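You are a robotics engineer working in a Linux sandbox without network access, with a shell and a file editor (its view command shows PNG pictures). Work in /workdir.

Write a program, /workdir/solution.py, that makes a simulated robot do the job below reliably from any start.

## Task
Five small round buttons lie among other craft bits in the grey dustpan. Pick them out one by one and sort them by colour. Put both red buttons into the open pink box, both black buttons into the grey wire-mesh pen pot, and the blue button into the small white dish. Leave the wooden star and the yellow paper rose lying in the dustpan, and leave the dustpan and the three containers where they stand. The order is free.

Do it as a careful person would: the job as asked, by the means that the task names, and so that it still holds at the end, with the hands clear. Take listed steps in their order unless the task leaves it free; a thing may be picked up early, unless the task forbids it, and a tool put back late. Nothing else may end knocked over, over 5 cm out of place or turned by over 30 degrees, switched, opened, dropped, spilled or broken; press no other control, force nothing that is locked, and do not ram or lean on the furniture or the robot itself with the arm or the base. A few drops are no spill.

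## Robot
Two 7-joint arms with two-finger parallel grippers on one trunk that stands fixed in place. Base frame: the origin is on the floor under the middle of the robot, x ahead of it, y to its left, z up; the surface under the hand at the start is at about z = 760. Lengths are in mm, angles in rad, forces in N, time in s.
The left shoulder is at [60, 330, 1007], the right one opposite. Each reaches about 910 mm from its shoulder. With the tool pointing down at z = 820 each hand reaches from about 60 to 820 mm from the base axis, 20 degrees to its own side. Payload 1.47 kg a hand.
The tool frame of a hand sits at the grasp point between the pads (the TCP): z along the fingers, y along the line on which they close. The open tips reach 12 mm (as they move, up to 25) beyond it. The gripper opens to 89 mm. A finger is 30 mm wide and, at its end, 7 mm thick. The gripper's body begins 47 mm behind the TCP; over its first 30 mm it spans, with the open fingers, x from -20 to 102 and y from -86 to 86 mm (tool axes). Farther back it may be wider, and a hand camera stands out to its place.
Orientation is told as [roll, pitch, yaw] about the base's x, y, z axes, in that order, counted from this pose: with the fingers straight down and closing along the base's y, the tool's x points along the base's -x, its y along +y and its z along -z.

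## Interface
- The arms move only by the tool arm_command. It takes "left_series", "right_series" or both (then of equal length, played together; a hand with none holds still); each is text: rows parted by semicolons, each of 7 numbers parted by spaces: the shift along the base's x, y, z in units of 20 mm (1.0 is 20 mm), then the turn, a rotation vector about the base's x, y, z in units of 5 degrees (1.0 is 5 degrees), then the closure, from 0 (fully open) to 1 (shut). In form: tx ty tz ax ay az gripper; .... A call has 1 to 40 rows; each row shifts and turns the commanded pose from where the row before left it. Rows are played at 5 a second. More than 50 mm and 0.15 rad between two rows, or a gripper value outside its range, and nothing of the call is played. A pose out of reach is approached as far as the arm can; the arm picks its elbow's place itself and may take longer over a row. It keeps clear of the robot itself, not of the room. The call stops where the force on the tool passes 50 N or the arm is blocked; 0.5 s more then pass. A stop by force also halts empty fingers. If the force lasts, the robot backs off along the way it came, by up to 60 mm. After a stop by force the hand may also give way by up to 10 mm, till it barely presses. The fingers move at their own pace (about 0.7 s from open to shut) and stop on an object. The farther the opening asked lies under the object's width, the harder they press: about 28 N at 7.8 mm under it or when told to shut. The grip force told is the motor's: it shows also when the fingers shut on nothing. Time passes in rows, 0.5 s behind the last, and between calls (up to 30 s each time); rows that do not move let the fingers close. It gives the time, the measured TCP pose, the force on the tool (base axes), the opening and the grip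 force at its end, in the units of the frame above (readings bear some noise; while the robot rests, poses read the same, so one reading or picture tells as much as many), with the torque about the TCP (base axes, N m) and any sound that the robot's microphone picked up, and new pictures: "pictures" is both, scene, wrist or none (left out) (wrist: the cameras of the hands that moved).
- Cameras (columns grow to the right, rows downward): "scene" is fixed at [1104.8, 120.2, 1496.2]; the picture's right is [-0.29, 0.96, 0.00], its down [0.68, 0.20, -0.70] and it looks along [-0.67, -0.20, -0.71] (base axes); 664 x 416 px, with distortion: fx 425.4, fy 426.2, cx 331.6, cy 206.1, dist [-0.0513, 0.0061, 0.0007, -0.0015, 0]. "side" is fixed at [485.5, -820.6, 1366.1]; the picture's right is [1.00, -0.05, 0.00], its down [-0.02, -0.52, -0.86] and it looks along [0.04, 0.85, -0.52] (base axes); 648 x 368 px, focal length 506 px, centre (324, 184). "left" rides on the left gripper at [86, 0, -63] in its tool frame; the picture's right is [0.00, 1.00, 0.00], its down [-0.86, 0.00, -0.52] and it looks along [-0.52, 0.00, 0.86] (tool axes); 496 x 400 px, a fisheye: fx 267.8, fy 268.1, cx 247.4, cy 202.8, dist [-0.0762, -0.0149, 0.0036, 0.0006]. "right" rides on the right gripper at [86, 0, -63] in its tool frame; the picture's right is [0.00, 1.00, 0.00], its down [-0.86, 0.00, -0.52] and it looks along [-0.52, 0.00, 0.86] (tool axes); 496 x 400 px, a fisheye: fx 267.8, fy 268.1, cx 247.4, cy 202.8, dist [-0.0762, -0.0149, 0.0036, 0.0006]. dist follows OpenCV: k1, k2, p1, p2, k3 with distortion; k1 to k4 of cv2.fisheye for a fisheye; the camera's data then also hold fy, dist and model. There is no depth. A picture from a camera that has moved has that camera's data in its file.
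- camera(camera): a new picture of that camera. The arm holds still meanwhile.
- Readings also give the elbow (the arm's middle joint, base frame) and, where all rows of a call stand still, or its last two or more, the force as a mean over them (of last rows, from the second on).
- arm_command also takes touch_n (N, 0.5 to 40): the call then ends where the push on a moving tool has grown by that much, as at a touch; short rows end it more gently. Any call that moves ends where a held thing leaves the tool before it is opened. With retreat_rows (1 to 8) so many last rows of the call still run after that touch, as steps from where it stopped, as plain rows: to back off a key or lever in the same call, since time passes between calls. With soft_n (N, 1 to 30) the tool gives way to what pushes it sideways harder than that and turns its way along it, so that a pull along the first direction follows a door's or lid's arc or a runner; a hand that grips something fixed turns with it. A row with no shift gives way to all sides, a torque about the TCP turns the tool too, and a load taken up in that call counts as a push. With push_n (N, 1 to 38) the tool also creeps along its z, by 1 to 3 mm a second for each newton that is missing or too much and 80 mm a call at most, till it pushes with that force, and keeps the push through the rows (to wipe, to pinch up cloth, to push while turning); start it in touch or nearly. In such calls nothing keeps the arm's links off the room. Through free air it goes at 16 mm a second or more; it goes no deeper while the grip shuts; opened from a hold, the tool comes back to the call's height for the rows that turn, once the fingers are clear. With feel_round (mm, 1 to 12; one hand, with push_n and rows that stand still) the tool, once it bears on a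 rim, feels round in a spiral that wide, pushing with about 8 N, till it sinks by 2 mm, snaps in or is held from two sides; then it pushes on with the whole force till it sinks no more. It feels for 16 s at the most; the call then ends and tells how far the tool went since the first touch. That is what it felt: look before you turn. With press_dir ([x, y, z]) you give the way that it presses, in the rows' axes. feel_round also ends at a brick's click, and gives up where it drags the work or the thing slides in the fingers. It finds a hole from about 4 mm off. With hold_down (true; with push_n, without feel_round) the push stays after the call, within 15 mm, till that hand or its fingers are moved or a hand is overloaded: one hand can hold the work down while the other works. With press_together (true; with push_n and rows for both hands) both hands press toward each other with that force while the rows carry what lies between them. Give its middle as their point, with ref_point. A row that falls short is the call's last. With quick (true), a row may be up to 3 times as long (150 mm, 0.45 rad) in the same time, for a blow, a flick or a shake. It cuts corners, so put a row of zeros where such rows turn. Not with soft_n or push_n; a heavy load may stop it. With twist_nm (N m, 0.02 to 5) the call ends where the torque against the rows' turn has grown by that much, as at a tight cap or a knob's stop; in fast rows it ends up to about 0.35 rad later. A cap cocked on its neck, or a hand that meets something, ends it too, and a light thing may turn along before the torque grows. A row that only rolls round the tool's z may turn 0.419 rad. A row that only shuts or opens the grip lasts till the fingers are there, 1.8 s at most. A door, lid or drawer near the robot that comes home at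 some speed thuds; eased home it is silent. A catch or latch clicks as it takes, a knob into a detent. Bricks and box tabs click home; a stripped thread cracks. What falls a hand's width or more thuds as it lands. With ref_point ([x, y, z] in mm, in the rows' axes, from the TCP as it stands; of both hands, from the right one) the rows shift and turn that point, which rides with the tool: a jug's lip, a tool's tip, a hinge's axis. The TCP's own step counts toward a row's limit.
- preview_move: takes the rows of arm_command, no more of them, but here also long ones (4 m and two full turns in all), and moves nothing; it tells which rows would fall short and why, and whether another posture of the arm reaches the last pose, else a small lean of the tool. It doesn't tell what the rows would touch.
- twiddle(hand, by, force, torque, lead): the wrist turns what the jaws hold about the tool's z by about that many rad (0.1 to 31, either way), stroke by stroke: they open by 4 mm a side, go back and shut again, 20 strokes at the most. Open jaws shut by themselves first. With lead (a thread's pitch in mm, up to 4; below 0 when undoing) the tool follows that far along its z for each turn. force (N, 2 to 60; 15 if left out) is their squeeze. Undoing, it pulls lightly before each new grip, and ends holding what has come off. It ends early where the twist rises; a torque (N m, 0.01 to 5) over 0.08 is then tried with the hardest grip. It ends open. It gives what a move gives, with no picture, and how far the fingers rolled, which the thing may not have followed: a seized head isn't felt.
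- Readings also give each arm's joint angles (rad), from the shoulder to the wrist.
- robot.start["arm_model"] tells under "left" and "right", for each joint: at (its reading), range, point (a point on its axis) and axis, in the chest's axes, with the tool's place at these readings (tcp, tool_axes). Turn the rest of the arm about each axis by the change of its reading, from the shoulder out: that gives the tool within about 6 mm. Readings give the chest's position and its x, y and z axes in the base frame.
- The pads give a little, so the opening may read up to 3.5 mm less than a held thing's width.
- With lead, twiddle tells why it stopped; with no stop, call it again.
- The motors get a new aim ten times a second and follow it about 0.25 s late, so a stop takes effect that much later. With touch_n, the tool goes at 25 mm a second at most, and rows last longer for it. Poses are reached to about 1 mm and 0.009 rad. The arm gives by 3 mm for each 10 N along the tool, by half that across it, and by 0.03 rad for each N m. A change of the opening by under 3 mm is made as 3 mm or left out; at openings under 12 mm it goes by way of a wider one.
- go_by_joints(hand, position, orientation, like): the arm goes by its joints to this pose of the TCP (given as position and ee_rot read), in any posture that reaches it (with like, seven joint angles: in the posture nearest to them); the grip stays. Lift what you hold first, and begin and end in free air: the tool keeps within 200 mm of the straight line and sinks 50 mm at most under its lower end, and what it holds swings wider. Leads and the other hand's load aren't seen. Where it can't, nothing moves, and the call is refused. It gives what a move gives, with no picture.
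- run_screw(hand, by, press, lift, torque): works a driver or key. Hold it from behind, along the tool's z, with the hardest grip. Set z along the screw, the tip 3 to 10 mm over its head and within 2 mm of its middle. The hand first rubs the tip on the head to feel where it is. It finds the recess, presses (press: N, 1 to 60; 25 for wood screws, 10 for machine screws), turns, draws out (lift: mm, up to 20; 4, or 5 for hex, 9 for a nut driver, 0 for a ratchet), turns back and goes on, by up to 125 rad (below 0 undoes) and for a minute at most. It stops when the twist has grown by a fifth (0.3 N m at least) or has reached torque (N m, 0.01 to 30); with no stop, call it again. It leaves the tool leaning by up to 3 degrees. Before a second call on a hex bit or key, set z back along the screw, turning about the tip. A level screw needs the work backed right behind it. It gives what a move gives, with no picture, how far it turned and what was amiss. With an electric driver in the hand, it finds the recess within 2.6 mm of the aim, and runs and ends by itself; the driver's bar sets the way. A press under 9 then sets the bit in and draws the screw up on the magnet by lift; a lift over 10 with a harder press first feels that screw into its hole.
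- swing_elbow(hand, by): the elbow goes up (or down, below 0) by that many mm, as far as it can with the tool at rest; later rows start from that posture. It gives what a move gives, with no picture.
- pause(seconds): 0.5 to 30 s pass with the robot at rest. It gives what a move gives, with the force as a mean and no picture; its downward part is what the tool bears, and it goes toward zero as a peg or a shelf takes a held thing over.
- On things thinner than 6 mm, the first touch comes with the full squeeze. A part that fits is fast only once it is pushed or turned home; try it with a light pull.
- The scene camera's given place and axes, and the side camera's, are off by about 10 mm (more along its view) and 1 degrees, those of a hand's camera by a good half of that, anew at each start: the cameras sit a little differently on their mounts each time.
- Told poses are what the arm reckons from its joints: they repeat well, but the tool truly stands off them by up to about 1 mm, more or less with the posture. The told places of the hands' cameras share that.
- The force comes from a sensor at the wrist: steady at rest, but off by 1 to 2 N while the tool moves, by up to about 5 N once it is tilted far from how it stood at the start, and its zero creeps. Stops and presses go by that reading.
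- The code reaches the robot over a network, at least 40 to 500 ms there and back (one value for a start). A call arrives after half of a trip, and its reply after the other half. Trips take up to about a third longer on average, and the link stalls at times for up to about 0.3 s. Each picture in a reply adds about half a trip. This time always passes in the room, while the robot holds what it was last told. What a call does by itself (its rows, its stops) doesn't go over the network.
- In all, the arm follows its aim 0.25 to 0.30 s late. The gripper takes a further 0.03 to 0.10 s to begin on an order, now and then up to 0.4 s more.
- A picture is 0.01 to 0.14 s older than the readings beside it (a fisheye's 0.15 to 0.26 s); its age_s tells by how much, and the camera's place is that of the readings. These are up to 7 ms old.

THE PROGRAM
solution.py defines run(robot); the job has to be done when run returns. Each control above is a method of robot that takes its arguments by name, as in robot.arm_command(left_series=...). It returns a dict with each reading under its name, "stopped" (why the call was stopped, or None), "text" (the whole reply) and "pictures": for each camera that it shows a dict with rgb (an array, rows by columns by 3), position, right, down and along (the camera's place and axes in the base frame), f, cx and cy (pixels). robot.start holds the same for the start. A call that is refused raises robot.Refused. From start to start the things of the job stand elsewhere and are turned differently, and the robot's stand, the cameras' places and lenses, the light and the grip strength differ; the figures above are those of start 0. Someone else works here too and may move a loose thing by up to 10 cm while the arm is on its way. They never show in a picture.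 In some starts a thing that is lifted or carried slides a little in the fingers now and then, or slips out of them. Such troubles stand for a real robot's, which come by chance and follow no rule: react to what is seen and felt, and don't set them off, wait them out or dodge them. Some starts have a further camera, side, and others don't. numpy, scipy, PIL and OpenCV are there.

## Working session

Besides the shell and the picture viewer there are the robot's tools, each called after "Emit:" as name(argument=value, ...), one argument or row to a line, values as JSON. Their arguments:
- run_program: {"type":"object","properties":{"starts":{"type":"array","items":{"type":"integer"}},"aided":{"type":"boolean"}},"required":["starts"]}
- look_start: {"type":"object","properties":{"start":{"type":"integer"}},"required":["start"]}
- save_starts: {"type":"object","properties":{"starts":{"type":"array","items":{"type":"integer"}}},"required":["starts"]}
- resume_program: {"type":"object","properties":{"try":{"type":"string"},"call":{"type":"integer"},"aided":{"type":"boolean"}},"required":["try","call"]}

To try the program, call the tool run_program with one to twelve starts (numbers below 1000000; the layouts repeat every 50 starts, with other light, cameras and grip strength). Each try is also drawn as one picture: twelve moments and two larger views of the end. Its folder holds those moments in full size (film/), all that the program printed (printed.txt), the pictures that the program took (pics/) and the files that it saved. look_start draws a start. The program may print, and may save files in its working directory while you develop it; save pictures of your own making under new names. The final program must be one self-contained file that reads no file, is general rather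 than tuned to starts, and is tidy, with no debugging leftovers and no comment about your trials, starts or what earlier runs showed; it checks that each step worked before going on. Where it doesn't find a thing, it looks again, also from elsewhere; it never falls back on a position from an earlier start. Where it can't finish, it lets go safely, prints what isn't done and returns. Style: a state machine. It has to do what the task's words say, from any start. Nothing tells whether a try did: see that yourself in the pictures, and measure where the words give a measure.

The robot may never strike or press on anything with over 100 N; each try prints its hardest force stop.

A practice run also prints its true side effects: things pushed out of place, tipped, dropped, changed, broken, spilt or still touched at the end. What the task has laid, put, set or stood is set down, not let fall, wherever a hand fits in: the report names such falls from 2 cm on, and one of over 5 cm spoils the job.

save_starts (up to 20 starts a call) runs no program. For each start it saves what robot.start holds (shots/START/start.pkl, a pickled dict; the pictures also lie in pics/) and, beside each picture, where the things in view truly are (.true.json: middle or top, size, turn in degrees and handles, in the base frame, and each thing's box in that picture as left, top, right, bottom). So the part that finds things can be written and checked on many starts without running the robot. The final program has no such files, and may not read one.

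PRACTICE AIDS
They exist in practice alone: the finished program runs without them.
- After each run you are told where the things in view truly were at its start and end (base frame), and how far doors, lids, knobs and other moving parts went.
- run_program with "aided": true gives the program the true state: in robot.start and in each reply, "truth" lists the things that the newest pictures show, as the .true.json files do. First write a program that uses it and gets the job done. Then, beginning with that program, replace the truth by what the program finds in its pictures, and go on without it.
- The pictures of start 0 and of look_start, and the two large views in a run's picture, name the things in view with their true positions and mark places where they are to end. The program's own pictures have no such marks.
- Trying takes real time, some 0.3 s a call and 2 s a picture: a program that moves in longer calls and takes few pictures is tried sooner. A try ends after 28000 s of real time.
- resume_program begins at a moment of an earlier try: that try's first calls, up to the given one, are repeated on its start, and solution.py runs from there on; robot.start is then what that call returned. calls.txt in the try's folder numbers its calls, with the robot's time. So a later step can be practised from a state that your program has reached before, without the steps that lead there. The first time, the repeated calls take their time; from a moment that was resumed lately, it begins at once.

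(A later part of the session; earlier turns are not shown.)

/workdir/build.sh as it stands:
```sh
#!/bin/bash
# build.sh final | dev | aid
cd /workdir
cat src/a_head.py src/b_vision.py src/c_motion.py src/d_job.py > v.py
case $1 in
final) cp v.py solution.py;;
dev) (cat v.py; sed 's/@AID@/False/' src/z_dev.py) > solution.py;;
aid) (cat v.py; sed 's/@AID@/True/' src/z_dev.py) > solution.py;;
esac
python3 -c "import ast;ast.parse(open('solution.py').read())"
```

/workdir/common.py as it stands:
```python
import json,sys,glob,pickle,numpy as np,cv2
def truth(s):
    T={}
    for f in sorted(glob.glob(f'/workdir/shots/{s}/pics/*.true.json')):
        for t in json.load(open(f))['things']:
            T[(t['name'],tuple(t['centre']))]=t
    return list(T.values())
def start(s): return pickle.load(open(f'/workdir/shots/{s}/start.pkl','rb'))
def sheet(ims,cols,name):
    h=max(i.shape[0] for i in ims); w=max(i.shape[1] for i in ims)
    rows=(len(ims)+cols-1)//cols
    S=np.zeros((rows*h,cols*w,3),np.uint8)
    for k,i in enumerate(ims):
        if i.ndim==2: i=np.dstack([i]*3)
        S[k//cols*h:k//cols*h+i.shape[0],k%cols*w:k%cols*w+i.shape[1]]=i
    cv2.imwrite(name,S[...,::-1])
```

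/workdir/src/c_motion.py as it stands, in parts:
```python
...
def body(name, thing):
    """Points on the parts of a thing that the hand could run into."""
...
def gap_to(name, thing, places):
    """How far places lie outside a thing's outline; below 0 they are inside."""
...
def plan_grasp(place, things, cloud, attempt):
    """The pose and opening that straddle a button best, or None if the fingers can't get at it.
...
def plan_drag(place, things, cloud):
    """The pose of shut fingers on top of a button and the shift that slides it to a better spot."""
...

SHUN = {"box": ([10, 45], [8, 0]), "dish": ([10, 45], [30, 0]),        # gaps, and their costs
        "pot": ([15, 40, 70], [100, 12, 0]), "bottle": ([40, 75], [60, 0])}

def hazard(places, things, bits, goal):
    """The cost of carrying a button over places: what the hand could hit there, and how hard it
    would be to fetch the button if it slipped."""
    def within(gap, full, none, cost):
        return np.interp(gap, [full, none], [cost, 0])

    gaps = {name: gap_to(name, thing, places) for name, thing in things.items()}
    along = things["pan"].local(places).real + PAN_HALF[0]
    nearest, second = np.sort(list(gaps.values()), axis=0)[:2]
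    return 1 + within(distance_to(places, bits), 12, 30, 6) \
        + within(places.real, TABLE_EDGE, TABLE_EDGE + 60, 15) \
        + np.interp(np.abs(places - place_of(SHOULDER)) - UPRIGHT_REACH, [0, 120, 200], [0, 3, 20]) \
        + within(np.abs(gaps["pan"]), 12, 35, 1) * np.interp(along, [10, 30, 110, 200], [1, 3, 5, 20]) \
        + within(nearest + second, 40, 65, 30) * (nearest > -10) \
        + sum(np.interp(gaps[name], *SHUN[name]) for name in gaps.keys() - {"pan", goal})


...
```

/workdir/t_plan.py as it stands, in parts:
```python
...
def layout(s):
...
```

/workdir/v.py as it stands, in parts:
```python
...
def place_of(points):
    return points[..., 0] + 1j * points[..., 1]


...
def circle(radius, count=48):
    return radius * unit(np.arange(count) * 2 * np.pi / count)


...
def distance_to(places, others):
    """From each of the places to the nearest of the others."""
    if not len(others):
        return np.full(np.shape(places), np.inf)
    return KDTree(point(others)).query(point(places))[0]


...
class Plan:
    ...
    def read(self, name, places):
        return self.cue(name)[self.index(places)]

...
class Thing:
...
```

View /workdir/pics/a.png

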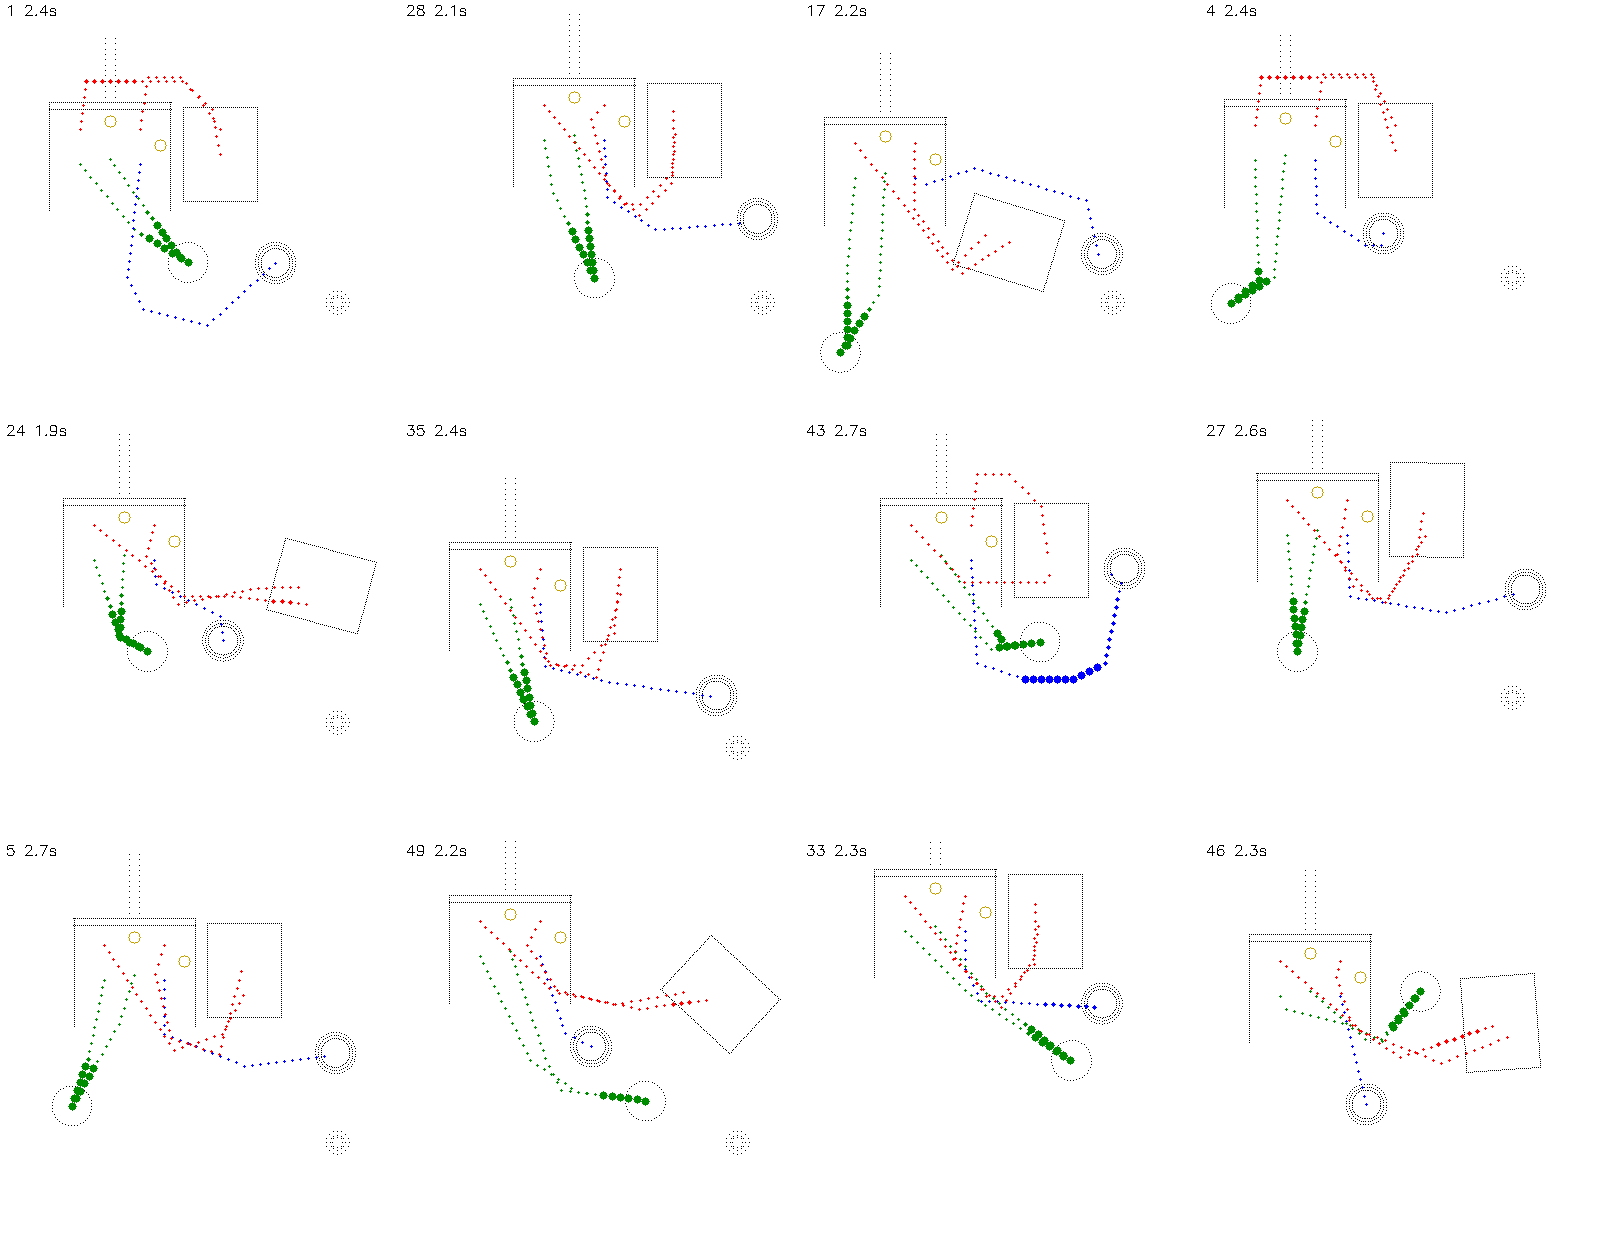

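```bash
cd /workdir && python3 - <<'EOF'
p='src/c_motion.py'; s=open(p).read()
s=s.replace('''SHUN = {"box": ([10, 45], [8, 0]), "dish": ([10, 45], [30, 0]),        # gaps, and their costs
        "pot": ([15, 40, 70], [100, 12, 0]), "bottle": ([40, 75], [60, 0])}''','''SHUN = {"box": ([5, 35], [6, 0]), "dish": ([5, 30], [40, 0]),          # gaps, and their costs
        "pot": ([10, 30, 60], [100, 5, 0]), "bottle": ([40, 75], [60, 0])}''')
s=s.replace("[10, 30, 110, 200], [1, 3, 5, 20])","[10, 30, 110, 200], [1, 3, 5, 40])")
open(p,'w').write(s)
EOF
./build.sh dev; python3 t_plan.py 1 4 43 17 0 2 3 6; python3 -c "
import cv2; i=cv2.imread('pics/a.png'); cv2.imwrite('pics/a.png',cv2.resize(i,None,fx=.8,fy=.8,interpolation=cv2.INTER_AREA))"
cat > t_cover.py <<'EOF'
from t_plan import *
from multiprocessing import Pool
def job(s):
    things,B,others=layout(s); cloud=np.vstack([body(n,t) for n,t in things.items()]+[body('x',Thing(q)) for q in others])
    im=np.full((420,400,3),255,np.uint8); px=lambda p:(int((p.real-200)/2),int((330-p.imag)/2))
    t0=time.time(); n=0
    for x in range(250,930,19):
        for y in range(-260,220,19):
            p=complex(x,y)
            if distance_to(p,place_of(cloud[cloud[:,2]<772]))<11 or gap_to('pot',things['pot'],p)<11 or min(abs(gap_to(k,t,p)) for k,t in things.items())>45 and abs(p-(60-330j))<720: continue
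            n+=1
            c=(0,170,0) if plan_grasp(p,things,cloud,0) else (0,0,255) if plan_drag(p,things,cloud) else (255,0,0)
            cv2.circle(im,px(p),3,c,-1)
    for q in place_of(cloud): cv2.circle(im,px(q),0,(0,0,0))
    cv2.putText(im,'%d %.2fs'%(s,(time.time()-t0)/n),(5,15),0,.5,(0,0,0)); return im[:320]
sheet(Pool(2).map(job,list(map(int,sys.argv[1:]))),4,'pics/b.png')
EOF
time timeout 550 python3 t_cover.py 28 43 4 24
```

```text
real	9m10.013s
user	0m0.485s
sys	0m0.054s
```

View /workdir/pics/a.png

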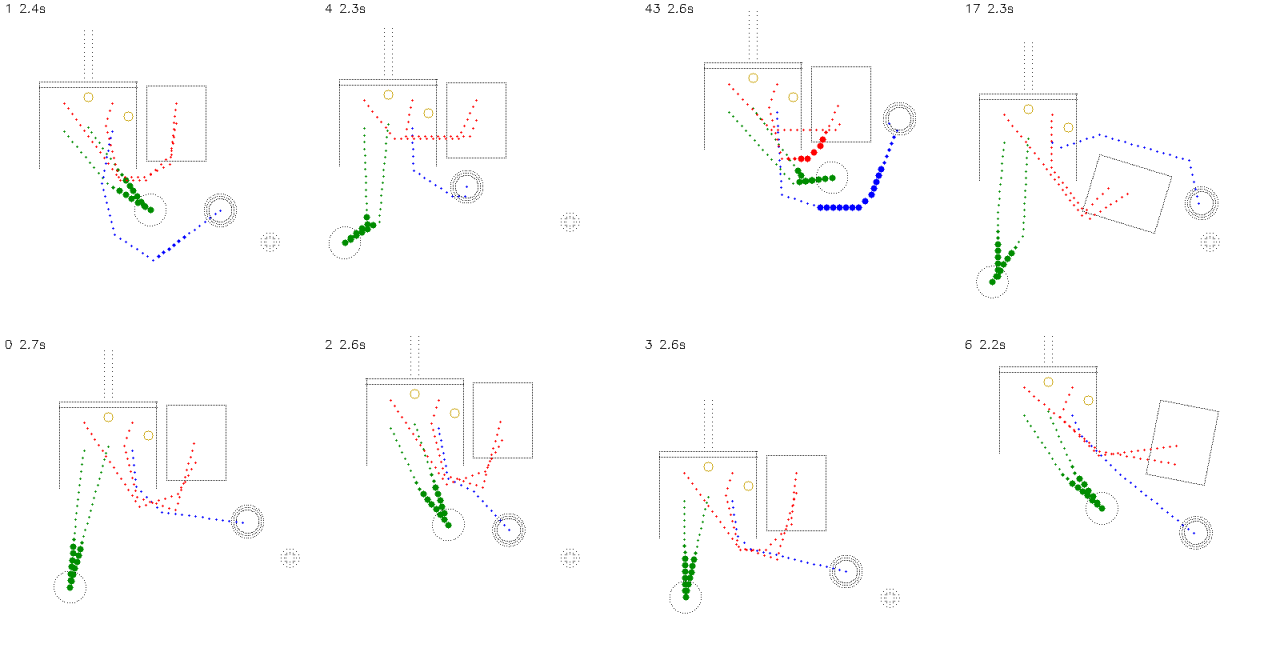

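View /workdir/pics/b.png

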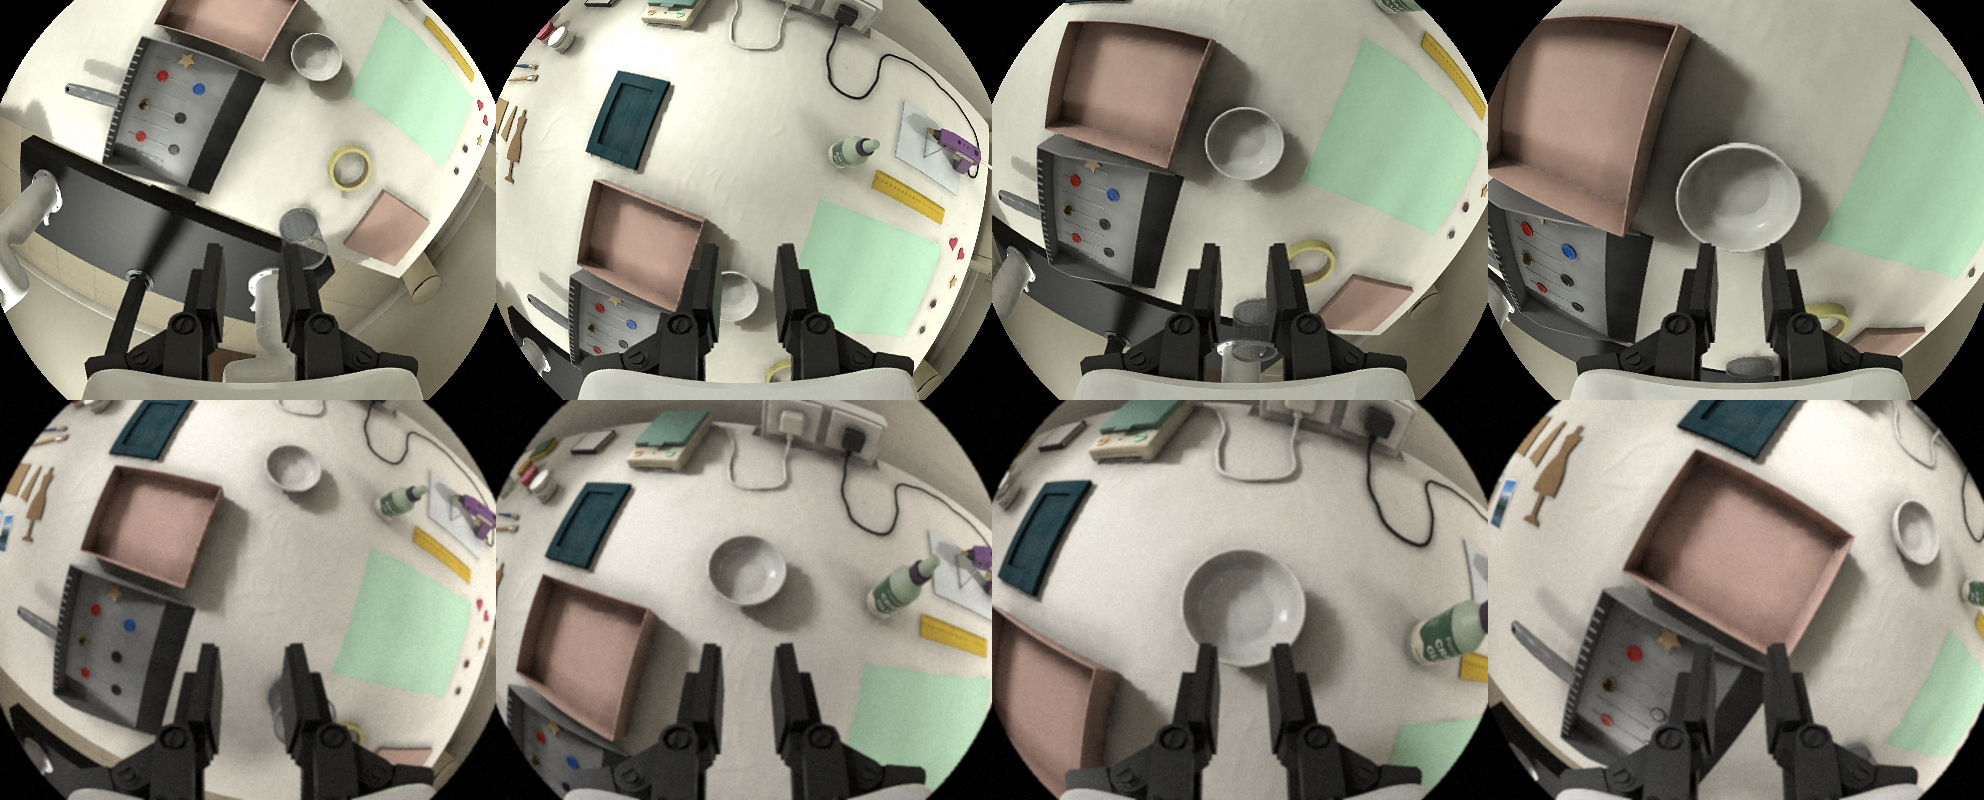

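```bash
cd /workdir && ps aux | grep -v grep | grep python | head; ls; wc -l src/*.py; cat build.sh; cat src/a_head.py src/b_vision.py
```

```text
build.sh
but.pkl
common.py
dbg.py
kin.py
ls_truth.py
match.pkl
pics
runs
shots
solution.py
src
start0
t_but.py
t_but2.py
t_coarse.py
t_col.py
t_cover.py
t_match.py
t_plan.py
t_pot.py
tr.py
v.py
vis0.py
x_lip.py
xlib.py
  111 src/a_head.py
  326 src/b_vision.py
  385 src/c_motion.py
  369 src/d_job.py
   52 src/z_dev.py
 1243 total
#!/bin/bash
# build.sh final | dev | aid
cd /workdir
cat src/a_head.py src/b_vision.py src/c_motion.py src/d_job.py > v.py
case $1 in
final) cp v.py solution.py;;
dev) (cat v.py; sed 's/@AID@/False/' src/z_dev.py) > solution.py;;
aid) (cat v.py; sed 's/@AID@/True/' src/z_dev.py) > solution.py;;
esac
python3 -c "import ast;ast.parse(open('solution.py').read())"
"""Sort the five buttons out of the dustpan: red to the box, black to the pot, blue to the dish.

The right hand does the job and its camera does all the looking.  Lengths are in mm and angles
in rad, in the base frame; places on the table are complex numbers x + iy.
"""
from collections import namedtuple
from copy import copy
from dataclasses import dataclass, replace
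from itertools import product

import cv2
import numpy as np
from scipy.ndimage import maximum_filter1d
from scipy.optimize import least_squares
from scipy.sparse.csgraph import dijkstra
from scipy.spatial import KDTree
from scipy.spatial.transform import Rotation

TABLE, TABLE_EDGE = 760.0, 230.0             # its height, and where it begins in front of the robot
HOME = {"red": "box", "black": "pot", "blue": "dish"}
WANTED = {"red": 2, "black": 2, "blue": 1}

BUTTON_RADIUS, BUTTON_HEIGHT = 11.0, 4.0
BOX_HALF, BOX_HEIGHT = (95.0, 75.0), 40.0
POT_RADIUS, POT_HEIGHT = 40.0, 98.0
DISH_RADIUS, DISH_HEIGHT = 42.0, 30.0
PAN_HALF, PAN_HEIGHT, PAN_LIP = (108.0, 122.0), 47.0, 44.0      # the handle points along its x
BOTTLE_RADIUS, BOTTLE_HEIGHT = 20.0, 132.0
RADIUS = {"pot": POT_RADIUS, "dish": DISH_RADIUS, "bottle": BOTTLE_RADIUS}
RIM = {"box": BOX_HEIGHT, "pot": POT_HEIGHT, "dish": DISH_HEIGHT}
FLOOR = {"pan": 3.5, "box": 2.0, "pot": 4.0, "dish": 7.0, "table": 0.0}

FULL_OPENING, FINGER_HALF = 89.0, 15.0
TIP = 25.0                                   # the fingertips of a narrow grip, beyond the TCP
CAMERA = np.array([86.0, 0.0, -63.0])        # in the tool frame
CAMERA_AXES = np.array([[0, 1, 0], [-0.8562, 0, -0.5167], [-0.5167, 0, 0.8562]])
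DOWN = np.diag([-1.0, 1.0, -1.0])            # the tool's axes at zero roll, pitch and yaw
UP = np.array([0.0, 0.0, 1.0])
SHOULDER = np.array([60.0, -330.0, 1007.0])
WRIST_BACK, WRIST_OFFSET = 272.0, 76.0       # the wrist's centre, from the fingertips
WRIST_RANGE = (150.0, 640.0)                 # its distance from the shoulder
UPRIGHT_REACH = 700.0                        # beyond this distance the hand has to lean

TRAVEL = 125.0                               # fingertip height that clears the pot
CARRY = 52.0                                 # one that just clears the box and the dish
POT_DEPTH = 48.5                             # the finger links meet the pot's rim below this
OPEN, GRIP, RELEASE = 36.0, 12.0, 27.0       # openings asked for: to straddle, hold and let go


# ---------------------------------------------------------------------------------- geometry

def unit(angle):
    return np.exp(1j * np.asarray(angle))


def wrap(angle):
    return float(np.angle(unit(angle)))


def point(place, height=0.0):
    """Base-frame points at the given places, so high above the table."""
    place = np.asarray(place, complex)
    return np.stack(np.broadcast_arrays(place.real, place.imag, TABLE + np.asarray(height)), -1)


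def place_of(points):
    return points[..., 0] + 1j * points[..., 1]


def turn(vector):
    return Rotation.from_rotvec(vector).as_matrix()


def grid(reach, step):
    steps = np.arange(-round(reach / step), round(reach / step) + 1) * step
    return steps[:, None] + 1j * steps[None, :]


def circle(radius, count=48):
    return radius * unit(np.arange(count) * 2 * np.pi / count)


def line(start, end, step=10.0):
    return np.linspace(start, end, max(2, int(abs(end - start) / step) + 1)).astype(complex)


def polyline(corners, step=10.0):
    return np.concatenate([corners[:1]]
                          + [line(a, b, step)[1:] for a, b in zip(corners, corners[1:])])


def corners_of(half):
    """A rectangle's corners, anticlockwise and back to the first."""
    return np.array([1, -1, -1, 1, 1]) * half[0] + np.array([1j, 1j, -1j, -1j, 1j]) * half[1]


def distance_to(places, others):
    """From each of the places to the nearest of the others."""
    if not len(others):
        return np.full(np.shape(places), np.inf)
    return KDTree(point(others)).query(point(places))[0]


def block(xs, ys, zs):
    return np.array([(x, y, z) for x in xs for y in ys for z in zs], float)


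def tip_reach(opening):
    """How far the fingertips stand beyond the TCP: they swing on links as they close."""
    return TIP - 55.0 + np.sqrt(55.0 ** 2 - (opening / 2 - 9.0) ** 2)


# ------------------------------------------------------------------------------------ vision

class Lens:
    """What is learnt about the hand's camera: the error of its mount and its colour cast."""

    def __init__(self):
        self.mount = np.zeros(6)
        self.cast = None


class View:
    """One picture of a hand's fisheye, with its colours as logarithms relative to the table."""

    def __init__(self, picture, lens, opening, holding=False):
        self.picture, self.lens = picture, lens
        self.position = np.asarray(picture["position"], float)
        self.axes = np.array([picture[k] for k in ("right", "down", "along")], float)
        self.clear = self._clear_pixels(opening, holding)
        colour = np.log(picture["rgb"].astype(np.float32) + 8.0)
        seen = colour[self.clear > 0]
        light = seen.mean(1)
        low, high = np.percentile(light, [60, 90])
        if lens.cast is None:
            table = np.median(seen[(light >= low) & (light <= high)], 0)
            lens.cast = table - table.mean()
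        self.colour = (colour - lens.cast - high).astype(np.float32)

    def _pixels(self, rays, mount=None):
        mount = self.lens.mount if mount is None else mount
        rays = (rays - mount[:3]) @ turn(mount[3:])
        p = self.picture
        off_axis = np.maximum(np.hypot(rays[..., 0], rays[..., 1]), 1e-9)
        angle = np.minimum(np.arctan2(off_axis, rays[..., 2]), 1.5)
        scale = angle * np.polyval([*p["dist"][::-1], 1.0], angle ** 2) / off_axis
        return np.stack([p["f"] * scale * rays[..., 0] + p["cx"],
                         p["fy"] * scale * rays[..., 1] + p["cy"]], -1)

    def project(self, points, mount=None):
        return self._pixels((points - self.position) @ self.axes.T, mount)

    def _clear_pixels(self, opening, holding):
        """The pixels that are inside the image circle and not hidden by the hand."""
        p = self.picture
        clear = np.zeros(p["rgb"].shape[:2], np.uint8)
        cv2.circle(clear, (round(p["cx"]), round(p["cy"])), round(0.97 * p["f"]), 1, -1)
        half, tip = opening / 2, tip_reach(opening)
        parts = [block((-25, 25), (-55, 0, 55), (-47, -62))]
        for side in (-1, 1):
            inner = 0 if holding else side * half
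            parts.append(np.vstack([block((-16, 16), (inner, side * (half + 8)), (tip, tip - 8)),
                                    block((-12, 12), (inner, side * (half + 17)), (tip - 11,))]))
            parts.append(block((-16, 16), side * (half + np.array([0, 17])), (tip - 11, tip - 45)))
            parts.append(np.vstack([block((-14, 14), side * (half + np.array([0, 22])), (tip - 42,)),
                                    block((-14, 14), (side * 10, side * (half + 58)), (-48,))]))
        for part in parts:
            corners = self._pixels((part - CAMERA) @ CAMERA_AXES.T).round().astype(np.int32)
            cv2.fillConvexPoly(clear, cv2.convexHull(corners), 0)
        margin = 7 if self.lens.mount.any() else 21
        return cv2.erode(clear, np.ones((margin, margin), np.uint8))

    def without(self, points):
        """The same view with the outline of these points blanked out."""
        other = copy(self)
        other.clear = self.clear.copy()
        outline = cv2.convexHull(self.project(points).round().astype(np.int32))
        cv2.fillConvexPoly(other.clear, outline, 0)
        return other

    def sees(self, points):
        columns, rows = self.project(points).round().astype(int).T
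        inside = (rows >= 0) & (rows < self.clear.shape[0]) & (columns >= 0) \
            & (columns < self.clear.shape[1])
        return inside & (self.clear[rows * inside, columns * inside] > 0)


class Plan:
    """A view redrawn as a map of a level plane, and cues between -1 and 1 that are read off it."""

    def __init__(self, view, centre, reach, step, height):
        places = centre + grid(reach, step)
        self.origin, self.step, self.eye = places[0, 0], step, place_of(view.position)
        pixels = view.project(point(places, height)).astype(np.float32)
        self.colour = cv2.remap(view.colour, pixels, None, cv2.INTER_LINEAR,
                                borderMode=cv2.BORDER_REPLICATE)
        self.seen = cv2.remap(view.clear, pixels, None, cv2.INTER_NEAREST).astype(np.float32)
        self.blur = max(0.8, np.linalg.norm(point(centre, height) - view.position)
                        / view.picture["f"] / step * 0.7)
        self.cues = {"seen": self.seen}

    def _edges(self):
        """Edges as complex numbers: twice the angle of their normal, and their strength."""
        smooth = cv2.GaussianBlur(self.colour, (0, 0), self.blur)
        slope = (cv2.Sobel(smooth, -1, 0, 1) + 1j * cv2.Sobel(smooth, -1, 1, 0)) * self.blur / 8
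        return (slope ** 2).sum(2) / ((np.abs(slope) ** 2).sum(2) + 0.03 ** 2)

    def _cue(self, name):
        if name == "edge":
            return self._edges()
        red, green, blue = cv2.split(cv2.GaussianBlur(self.colour, (0, 0), self.blur))
        light = (red + green + blue) / 3
        tint = np.maximum(np.maximum(red, green), blue) - np.minimum(np.minimum(red, green), blue)
        cue = {"pink": lambda: np.minimum((red - green - 0.09) / 0.03, (red - blue - 0.03) / 0.05),
               "grey": lambda: np.minimum((-light - 0.45) / 0.2, (blue - red + 0.16) / 0.06),
               "white": lambda: np.minimum((light + 0.95) / 0.3, (0.17 - tint) / 0.06),
               "green": lambda: np.minimum((green - np.maximum(red, blue) - 0.06) / 0.04,
                                           (-light - 0.3) / 0.15),
               "yellow": lambda: np.minimum(green - blue - 0.25, red - green + 0.05) / 0.05,
               "light": lambda: (light + 1.1) / 0.4}[name]()
        return np.clip(cue, -1, 1)

    def cue(self, name):
        if name not in self.cues:
            self.cues[name] = self._cue(name) * self.seen
        return self.cues[name]

    def read(self, name, places):
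        return self.cue(name)[self.index(places)]

    def index(self, places):
        cells = (places - self.origin) / self.step
        last = len(self.seen) - 1
        return (np.clip(np.rint(cells.real), 0, last).astype(int),
                np.clip(np.rint(cells.imag), 0, last).astype(int))


Probe = namedtuple("Probe", "cue height places weight normal facing", defaults=[0, 0])
# A shape needs the score "confirm" where it is expected, and the score "accept" anywhere else.
Shape = namedtuple("Shape", "probes symmetry step confirm accept")


@dataclass
class Thing:
    place: complex
    yaw: float = 0.0
    score: float = 0.0
    colour: str = None

    def local(self, places):
        return (places - self.place) * unit(-self.yaw)

    def world(self, places):
        return self.place + places * unit(self.yaw)


def ring(radius, height, weight, count=48):
    return Probe("edge", height, circle(radius, count), weight, circle(1, count))


def wall(cue, start, end, height, weight):
    """Probes on both sides of a wall that runs anticlockwise round a thing.

    The outline is the wall's top for a camera on its inner side, and its foot otherwise.
    """
    outward = -1j * unit(np.angle(end - start))
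    return [Probe(cue, level, line(start, end, 15) - side * gap * outward, side * weight / 4,
                  facing=facing * outward)
            for level, facing in ((height, -1), (2, 1)) for gap in (2.5, 10.0) for side in (1, -1)]


def pan_probes():
    a, b = PAN_HALF
    lip = -a + PAN_LIP

    def across(x):
        return line(x - 1j * (b - 6), x + 1j * (b - 6), 16)

    def sides(start, end, y):
        return np.r_[line(start + 1j * y, end + 1j * y), line(start - 1j * y, end - 1j * y)]

    return [Probe("grey", 3, np.r_[circle(45, 8), circle(90, 16)], 0.04),
            Probe("light", 3, np.r_[across(-a - 9), across(lip + 9)], 0.12),
            Probe("light", 3, np.r_[across(-a + 9), across(lip - 9)], -0.12),
            Probe("light", 3, sides(-a + 6, lip - 6, b - 9), -0.06),
            Probe("light", 3, sides(-a + 4, lip - 20, b + 9), 0.06),
            Probe("grey", PAN_HEIGHT, across(a + 9), -0.04),
            Probe("edge", 3, np.r_[across(-a), across(lip)], 0.16, 1),
            Probe("edge", PAN_HEIGHT, across(a), 0.08, 1),
            Probe("edge", 3, sides(-a + 4, lip - 20, b - 1), 0.08, 1j),
            Probe("edge", 25, sides(-45, -15, b - 1), 0.10, 1j),
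            Probe("edge", PAN_HEIGHT, sides(52, a - 6, b - 1), 0.14, 1j)]


def box_probes():
    corners = corners_of(BOX_HALF)
    probes = [Probe("pink", 2, circle(45, 12), 0.12)]
    for start, end in zip(corners, corners[1:]):
        trim = 8 * unit(np.angle(end - start))
        probes += wall("pink", start + trim, end - trim, BOX_HEIGHT, 0.22)
    return probes


SHAPES = {
    "pan": Shape(pan_probes(), 1, 10.0, 0.5, 0.66),
    "box": Shape(box_probes(), 2, 10.0, 0.55, 0.72),
    "pot": Shape([Probe("grey", 2, np.r_[circle(33, 16), circle(18, 8)], 0.2),
                  Probe("grey", 2, circle(50, 24), -0.1), ring(POT_RADIUS - 0.5, 2, 0.35),
                  ring(POT_RADIUS, POT_HEIGHT, 0.2), ring(POT_RADIUS - 4, POT_HEIGHT, 0.15)],
                 0, 2.0, 0.4, 0.52),
    "dish": Shape([ring(DISH_RADIUS, DISH_HEIGHT, 0.5), ring(DISH_RADIUS - 3.5, DISH_HEIGHT, 0.3),
                   Probe("white", DISH_HEIGHT, np.r_[circle(40, 16), circle(30, 12)], 0.2)],
                  0, 2.0, 0.38, 0.6),
}


def _probe(probe, plans, places, yaw):
    """For each place: the mean cue under a probe, the share of it in view, and whether it applies."""
    offsets = probe.places * unit(yaw)
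    plan = plans[probe.height]
    cells = plan.index(places[:, None] + offsets)
    values = plan.cue(probe.cue)[cells]
    if probe.cue == "edge":
        values = (values * np.conj(probe.normal * unit(yaw)) ** 2).real
    applies = ((plan.eye - places - offsets[0]) * np.conj(probe.facing * unit(yaw))).real >= 0
    return values.mean(1) * applies, plan.seen[cells].mean(1) * applies, applies


def _rate(shape, plans, places, yaw):
    """How well the shape fits at each of the places; a part of it may be out of view."""
    weights = np.array([probe.weight for probe in shape.probes])
    values, seen, applies = np.stack([_probe(p, plans, places, yaw) for p in shape.probes], -1)
    return values @ weights / np.maximum(seen @ np.abs(weights), 0.7 * applies @ np.abs(weights))


def match(view, shape, centre, reach):
    """The best fit of a shape within reach of centre, searched from coarse to fine."""
    size = max(np.abs(probe.places).max() for probe in shape.probes) + 4
    heights = {probe.height for probe in shape.probes}
    step, yaw_step = shape.step, np.radians(7.5)
    yaws = np.arange(0, 2 * np.pi / shape.symmetry, yaw_step) if shape.symmetry else [0.0]
    for fineness in ((2.0, 1.0, 1.0) if shape.symmetry else (1.5, 0.5)):
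        plans = {h: Plan(view, centre, reach + size, fineness, h) for h in heights}
        places = (centre + grid(reach, step)).ravel()
        likely = _probe(shape.probes[0], plans, places, 0.0)[0] > 0.15
        places = places[likely & (places.real > TABLE_EDGE)]
        if not len(places):
            return Thing(centre)
        scores = np.array([_rate(shape, plans, places, yaw) for yaw in yaws])
        i, j = np.unravel_index(scores.argmax(), scores.shape)
        best = Thing(complex(places[j]), float(yaws[i]), float(scores[i, j]))
        centre, reach, step, yaw_step = best.place, 2.5 * step, step / 4, yaw_step / 3
        yaws = best.yaw + yaw_step * np.arange(-3, 4) if shape.symmetry else yaws
    return best


def find_bottle(views, centre, reach):
    """The green glue bottle, the one tall thing about: an upright column that is green in all views."""
    places = centre + grid(reach, 4.0)
    rated, seen = [], []
    for view in views:
        plans = [Plan(view, centre, reach, 4.0, height) for height in (25, 40, 55, 70, 85)]
        seen.append(np.all([plan.seen for plan in plans], 0))
        rated.append(np.mean([plan.cue("green") for plan in plans], 0) * seen[-1])
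    scores = cv2.GaussianBlur(np.sum(rated, 0) / np.maximum(np.sum(seen, 0), 1.5), (0, 0), 1.5)
    return Thing(complex(places.flat[scores.argmax()]), score=float(scores.max()))


def colour_of(plan, place):
    """A button's colour; "glare" where a reflection hides it, and None for any other bit."""
    face = plan.colour[plan.index(place + np.r_[circle(4, 12), circle(7, 20), circle(9, 28)])]
    around = np.median(plan.colour[plan.index(place + circle(15, 32))].mean(1))
    red, green, blue = face.T
    if np.median(red - green) > 0.4 and np.median(green - blue) < 0.3:
        return "red"
    if np.median(blue - red) > 0.35:
        return "blue"
    if np.median(green - blue) > 0.2:
        return None
    light = np.median(face.mean(1))
    return "black" if light < around - 0.2 and np.median(np.ptp(face, axis=1)) < 0.25 else "glare"


def find_buttons(view, centre, reach, floor=FLOOR["pan"], accept=0.5):
    """The round edges of a button's size around centre, each with its colour, best first."""
    step = 0.5 if reach < 60 else 1.0
    plan = Plan(view, centre, reach + 18, step, floor + 0.6 * BUTTON_HEIGHT)
    offsets = grid(BUTTON_RADIUS + 3, step) + 1e-9
    band = np.exp(-0.5 * ((np.abs(offsets) - BUTTON_RADIUS) / 0.6) ** 2)
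    pattern = band / band.sum() * (offsets / np.abs(offsets)) ** 2
    edges = plan.cue("edge")
    scores = sum(cv2.filter2D(np.float32(part(edges)), -1, np.float32(part(pattern)))
                 for part in (np.real, np.imag))
    window = np.ones((int(14 / step) | 1,) * 2, np.uint8)
    buttons = []
    for i, j in zip(*np.nonzero((scores > accept) & (scores == cv2.dilate(scores, window)))):
        if abs(plan.origin + step * complex(i, j) - centre) > reach:
            continue
        shift = [(line[2] - line[0]) / (4 * line[1] - 2 * line[0] - 2 * line[2] + 1e-9)
                 for line in (scores[i - 1:i + 2, j], scores[i, j - 1:j + 2])]
        place = complex(plan.origin + step * complex(i + shift[0], j + shift[1]))
        buttons.append(Thing(place, score=float(scores[i, j]), colour=colour_of(plan, place)))
    return sorted((b for b in buttons if b.colour), key=lambda b: -b.score)


def calibrate(lens, views, centre):
    """Fit the error of the camera's mount so that all views agree on where the buttons lie.

    Returns whether they do agree in the end.
    """
    height = FLOOR["pan"] + 0.6 * BUTTON_HEIGHT
    spread = np.array([6.0, 6.0, 6.0, 0.012, 0.012, 0.012])
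    for link in (24.0, 6.0):
        tracks = []
        for view in views:
            for button in find_buttons(view, centre, 150):
                sight = (view, view.project(point(button.place, height)), button.place)
                near = [t for t in tracks if abs(np.mean([s[2] for s in t]) - button.place) < link]
                if near:
                    near[0].append(sight)
                else:
                    tracks.append([sight])
        tracks = [track for track in tracks if len(track) >= 3]
        if sum(len(track) for track in tracks) < 10:
            return False

        def misfit(values):
            places = values[6::2] + 1j * values[7::2]
            errors = [view.project(point(place, height), values[:6] * spread) - pixel
                      for track, place in zip(tracks, places) for view, pixel, _ in track]
            return np.r_[np.ravel(errors) / 0.5, values[:6]]

        guess = np.array([track[0][2] for track in tracks])
        fit = least_squares(misfit, np.r_[lens.mount / spread, guess.view(float)], loss="soft_l1")
        lens.mount = fit.x[:6] * spread
    return np.percentile(np.abs(fit.fun[:-6]), 80) * 0.5 < 1.2
```

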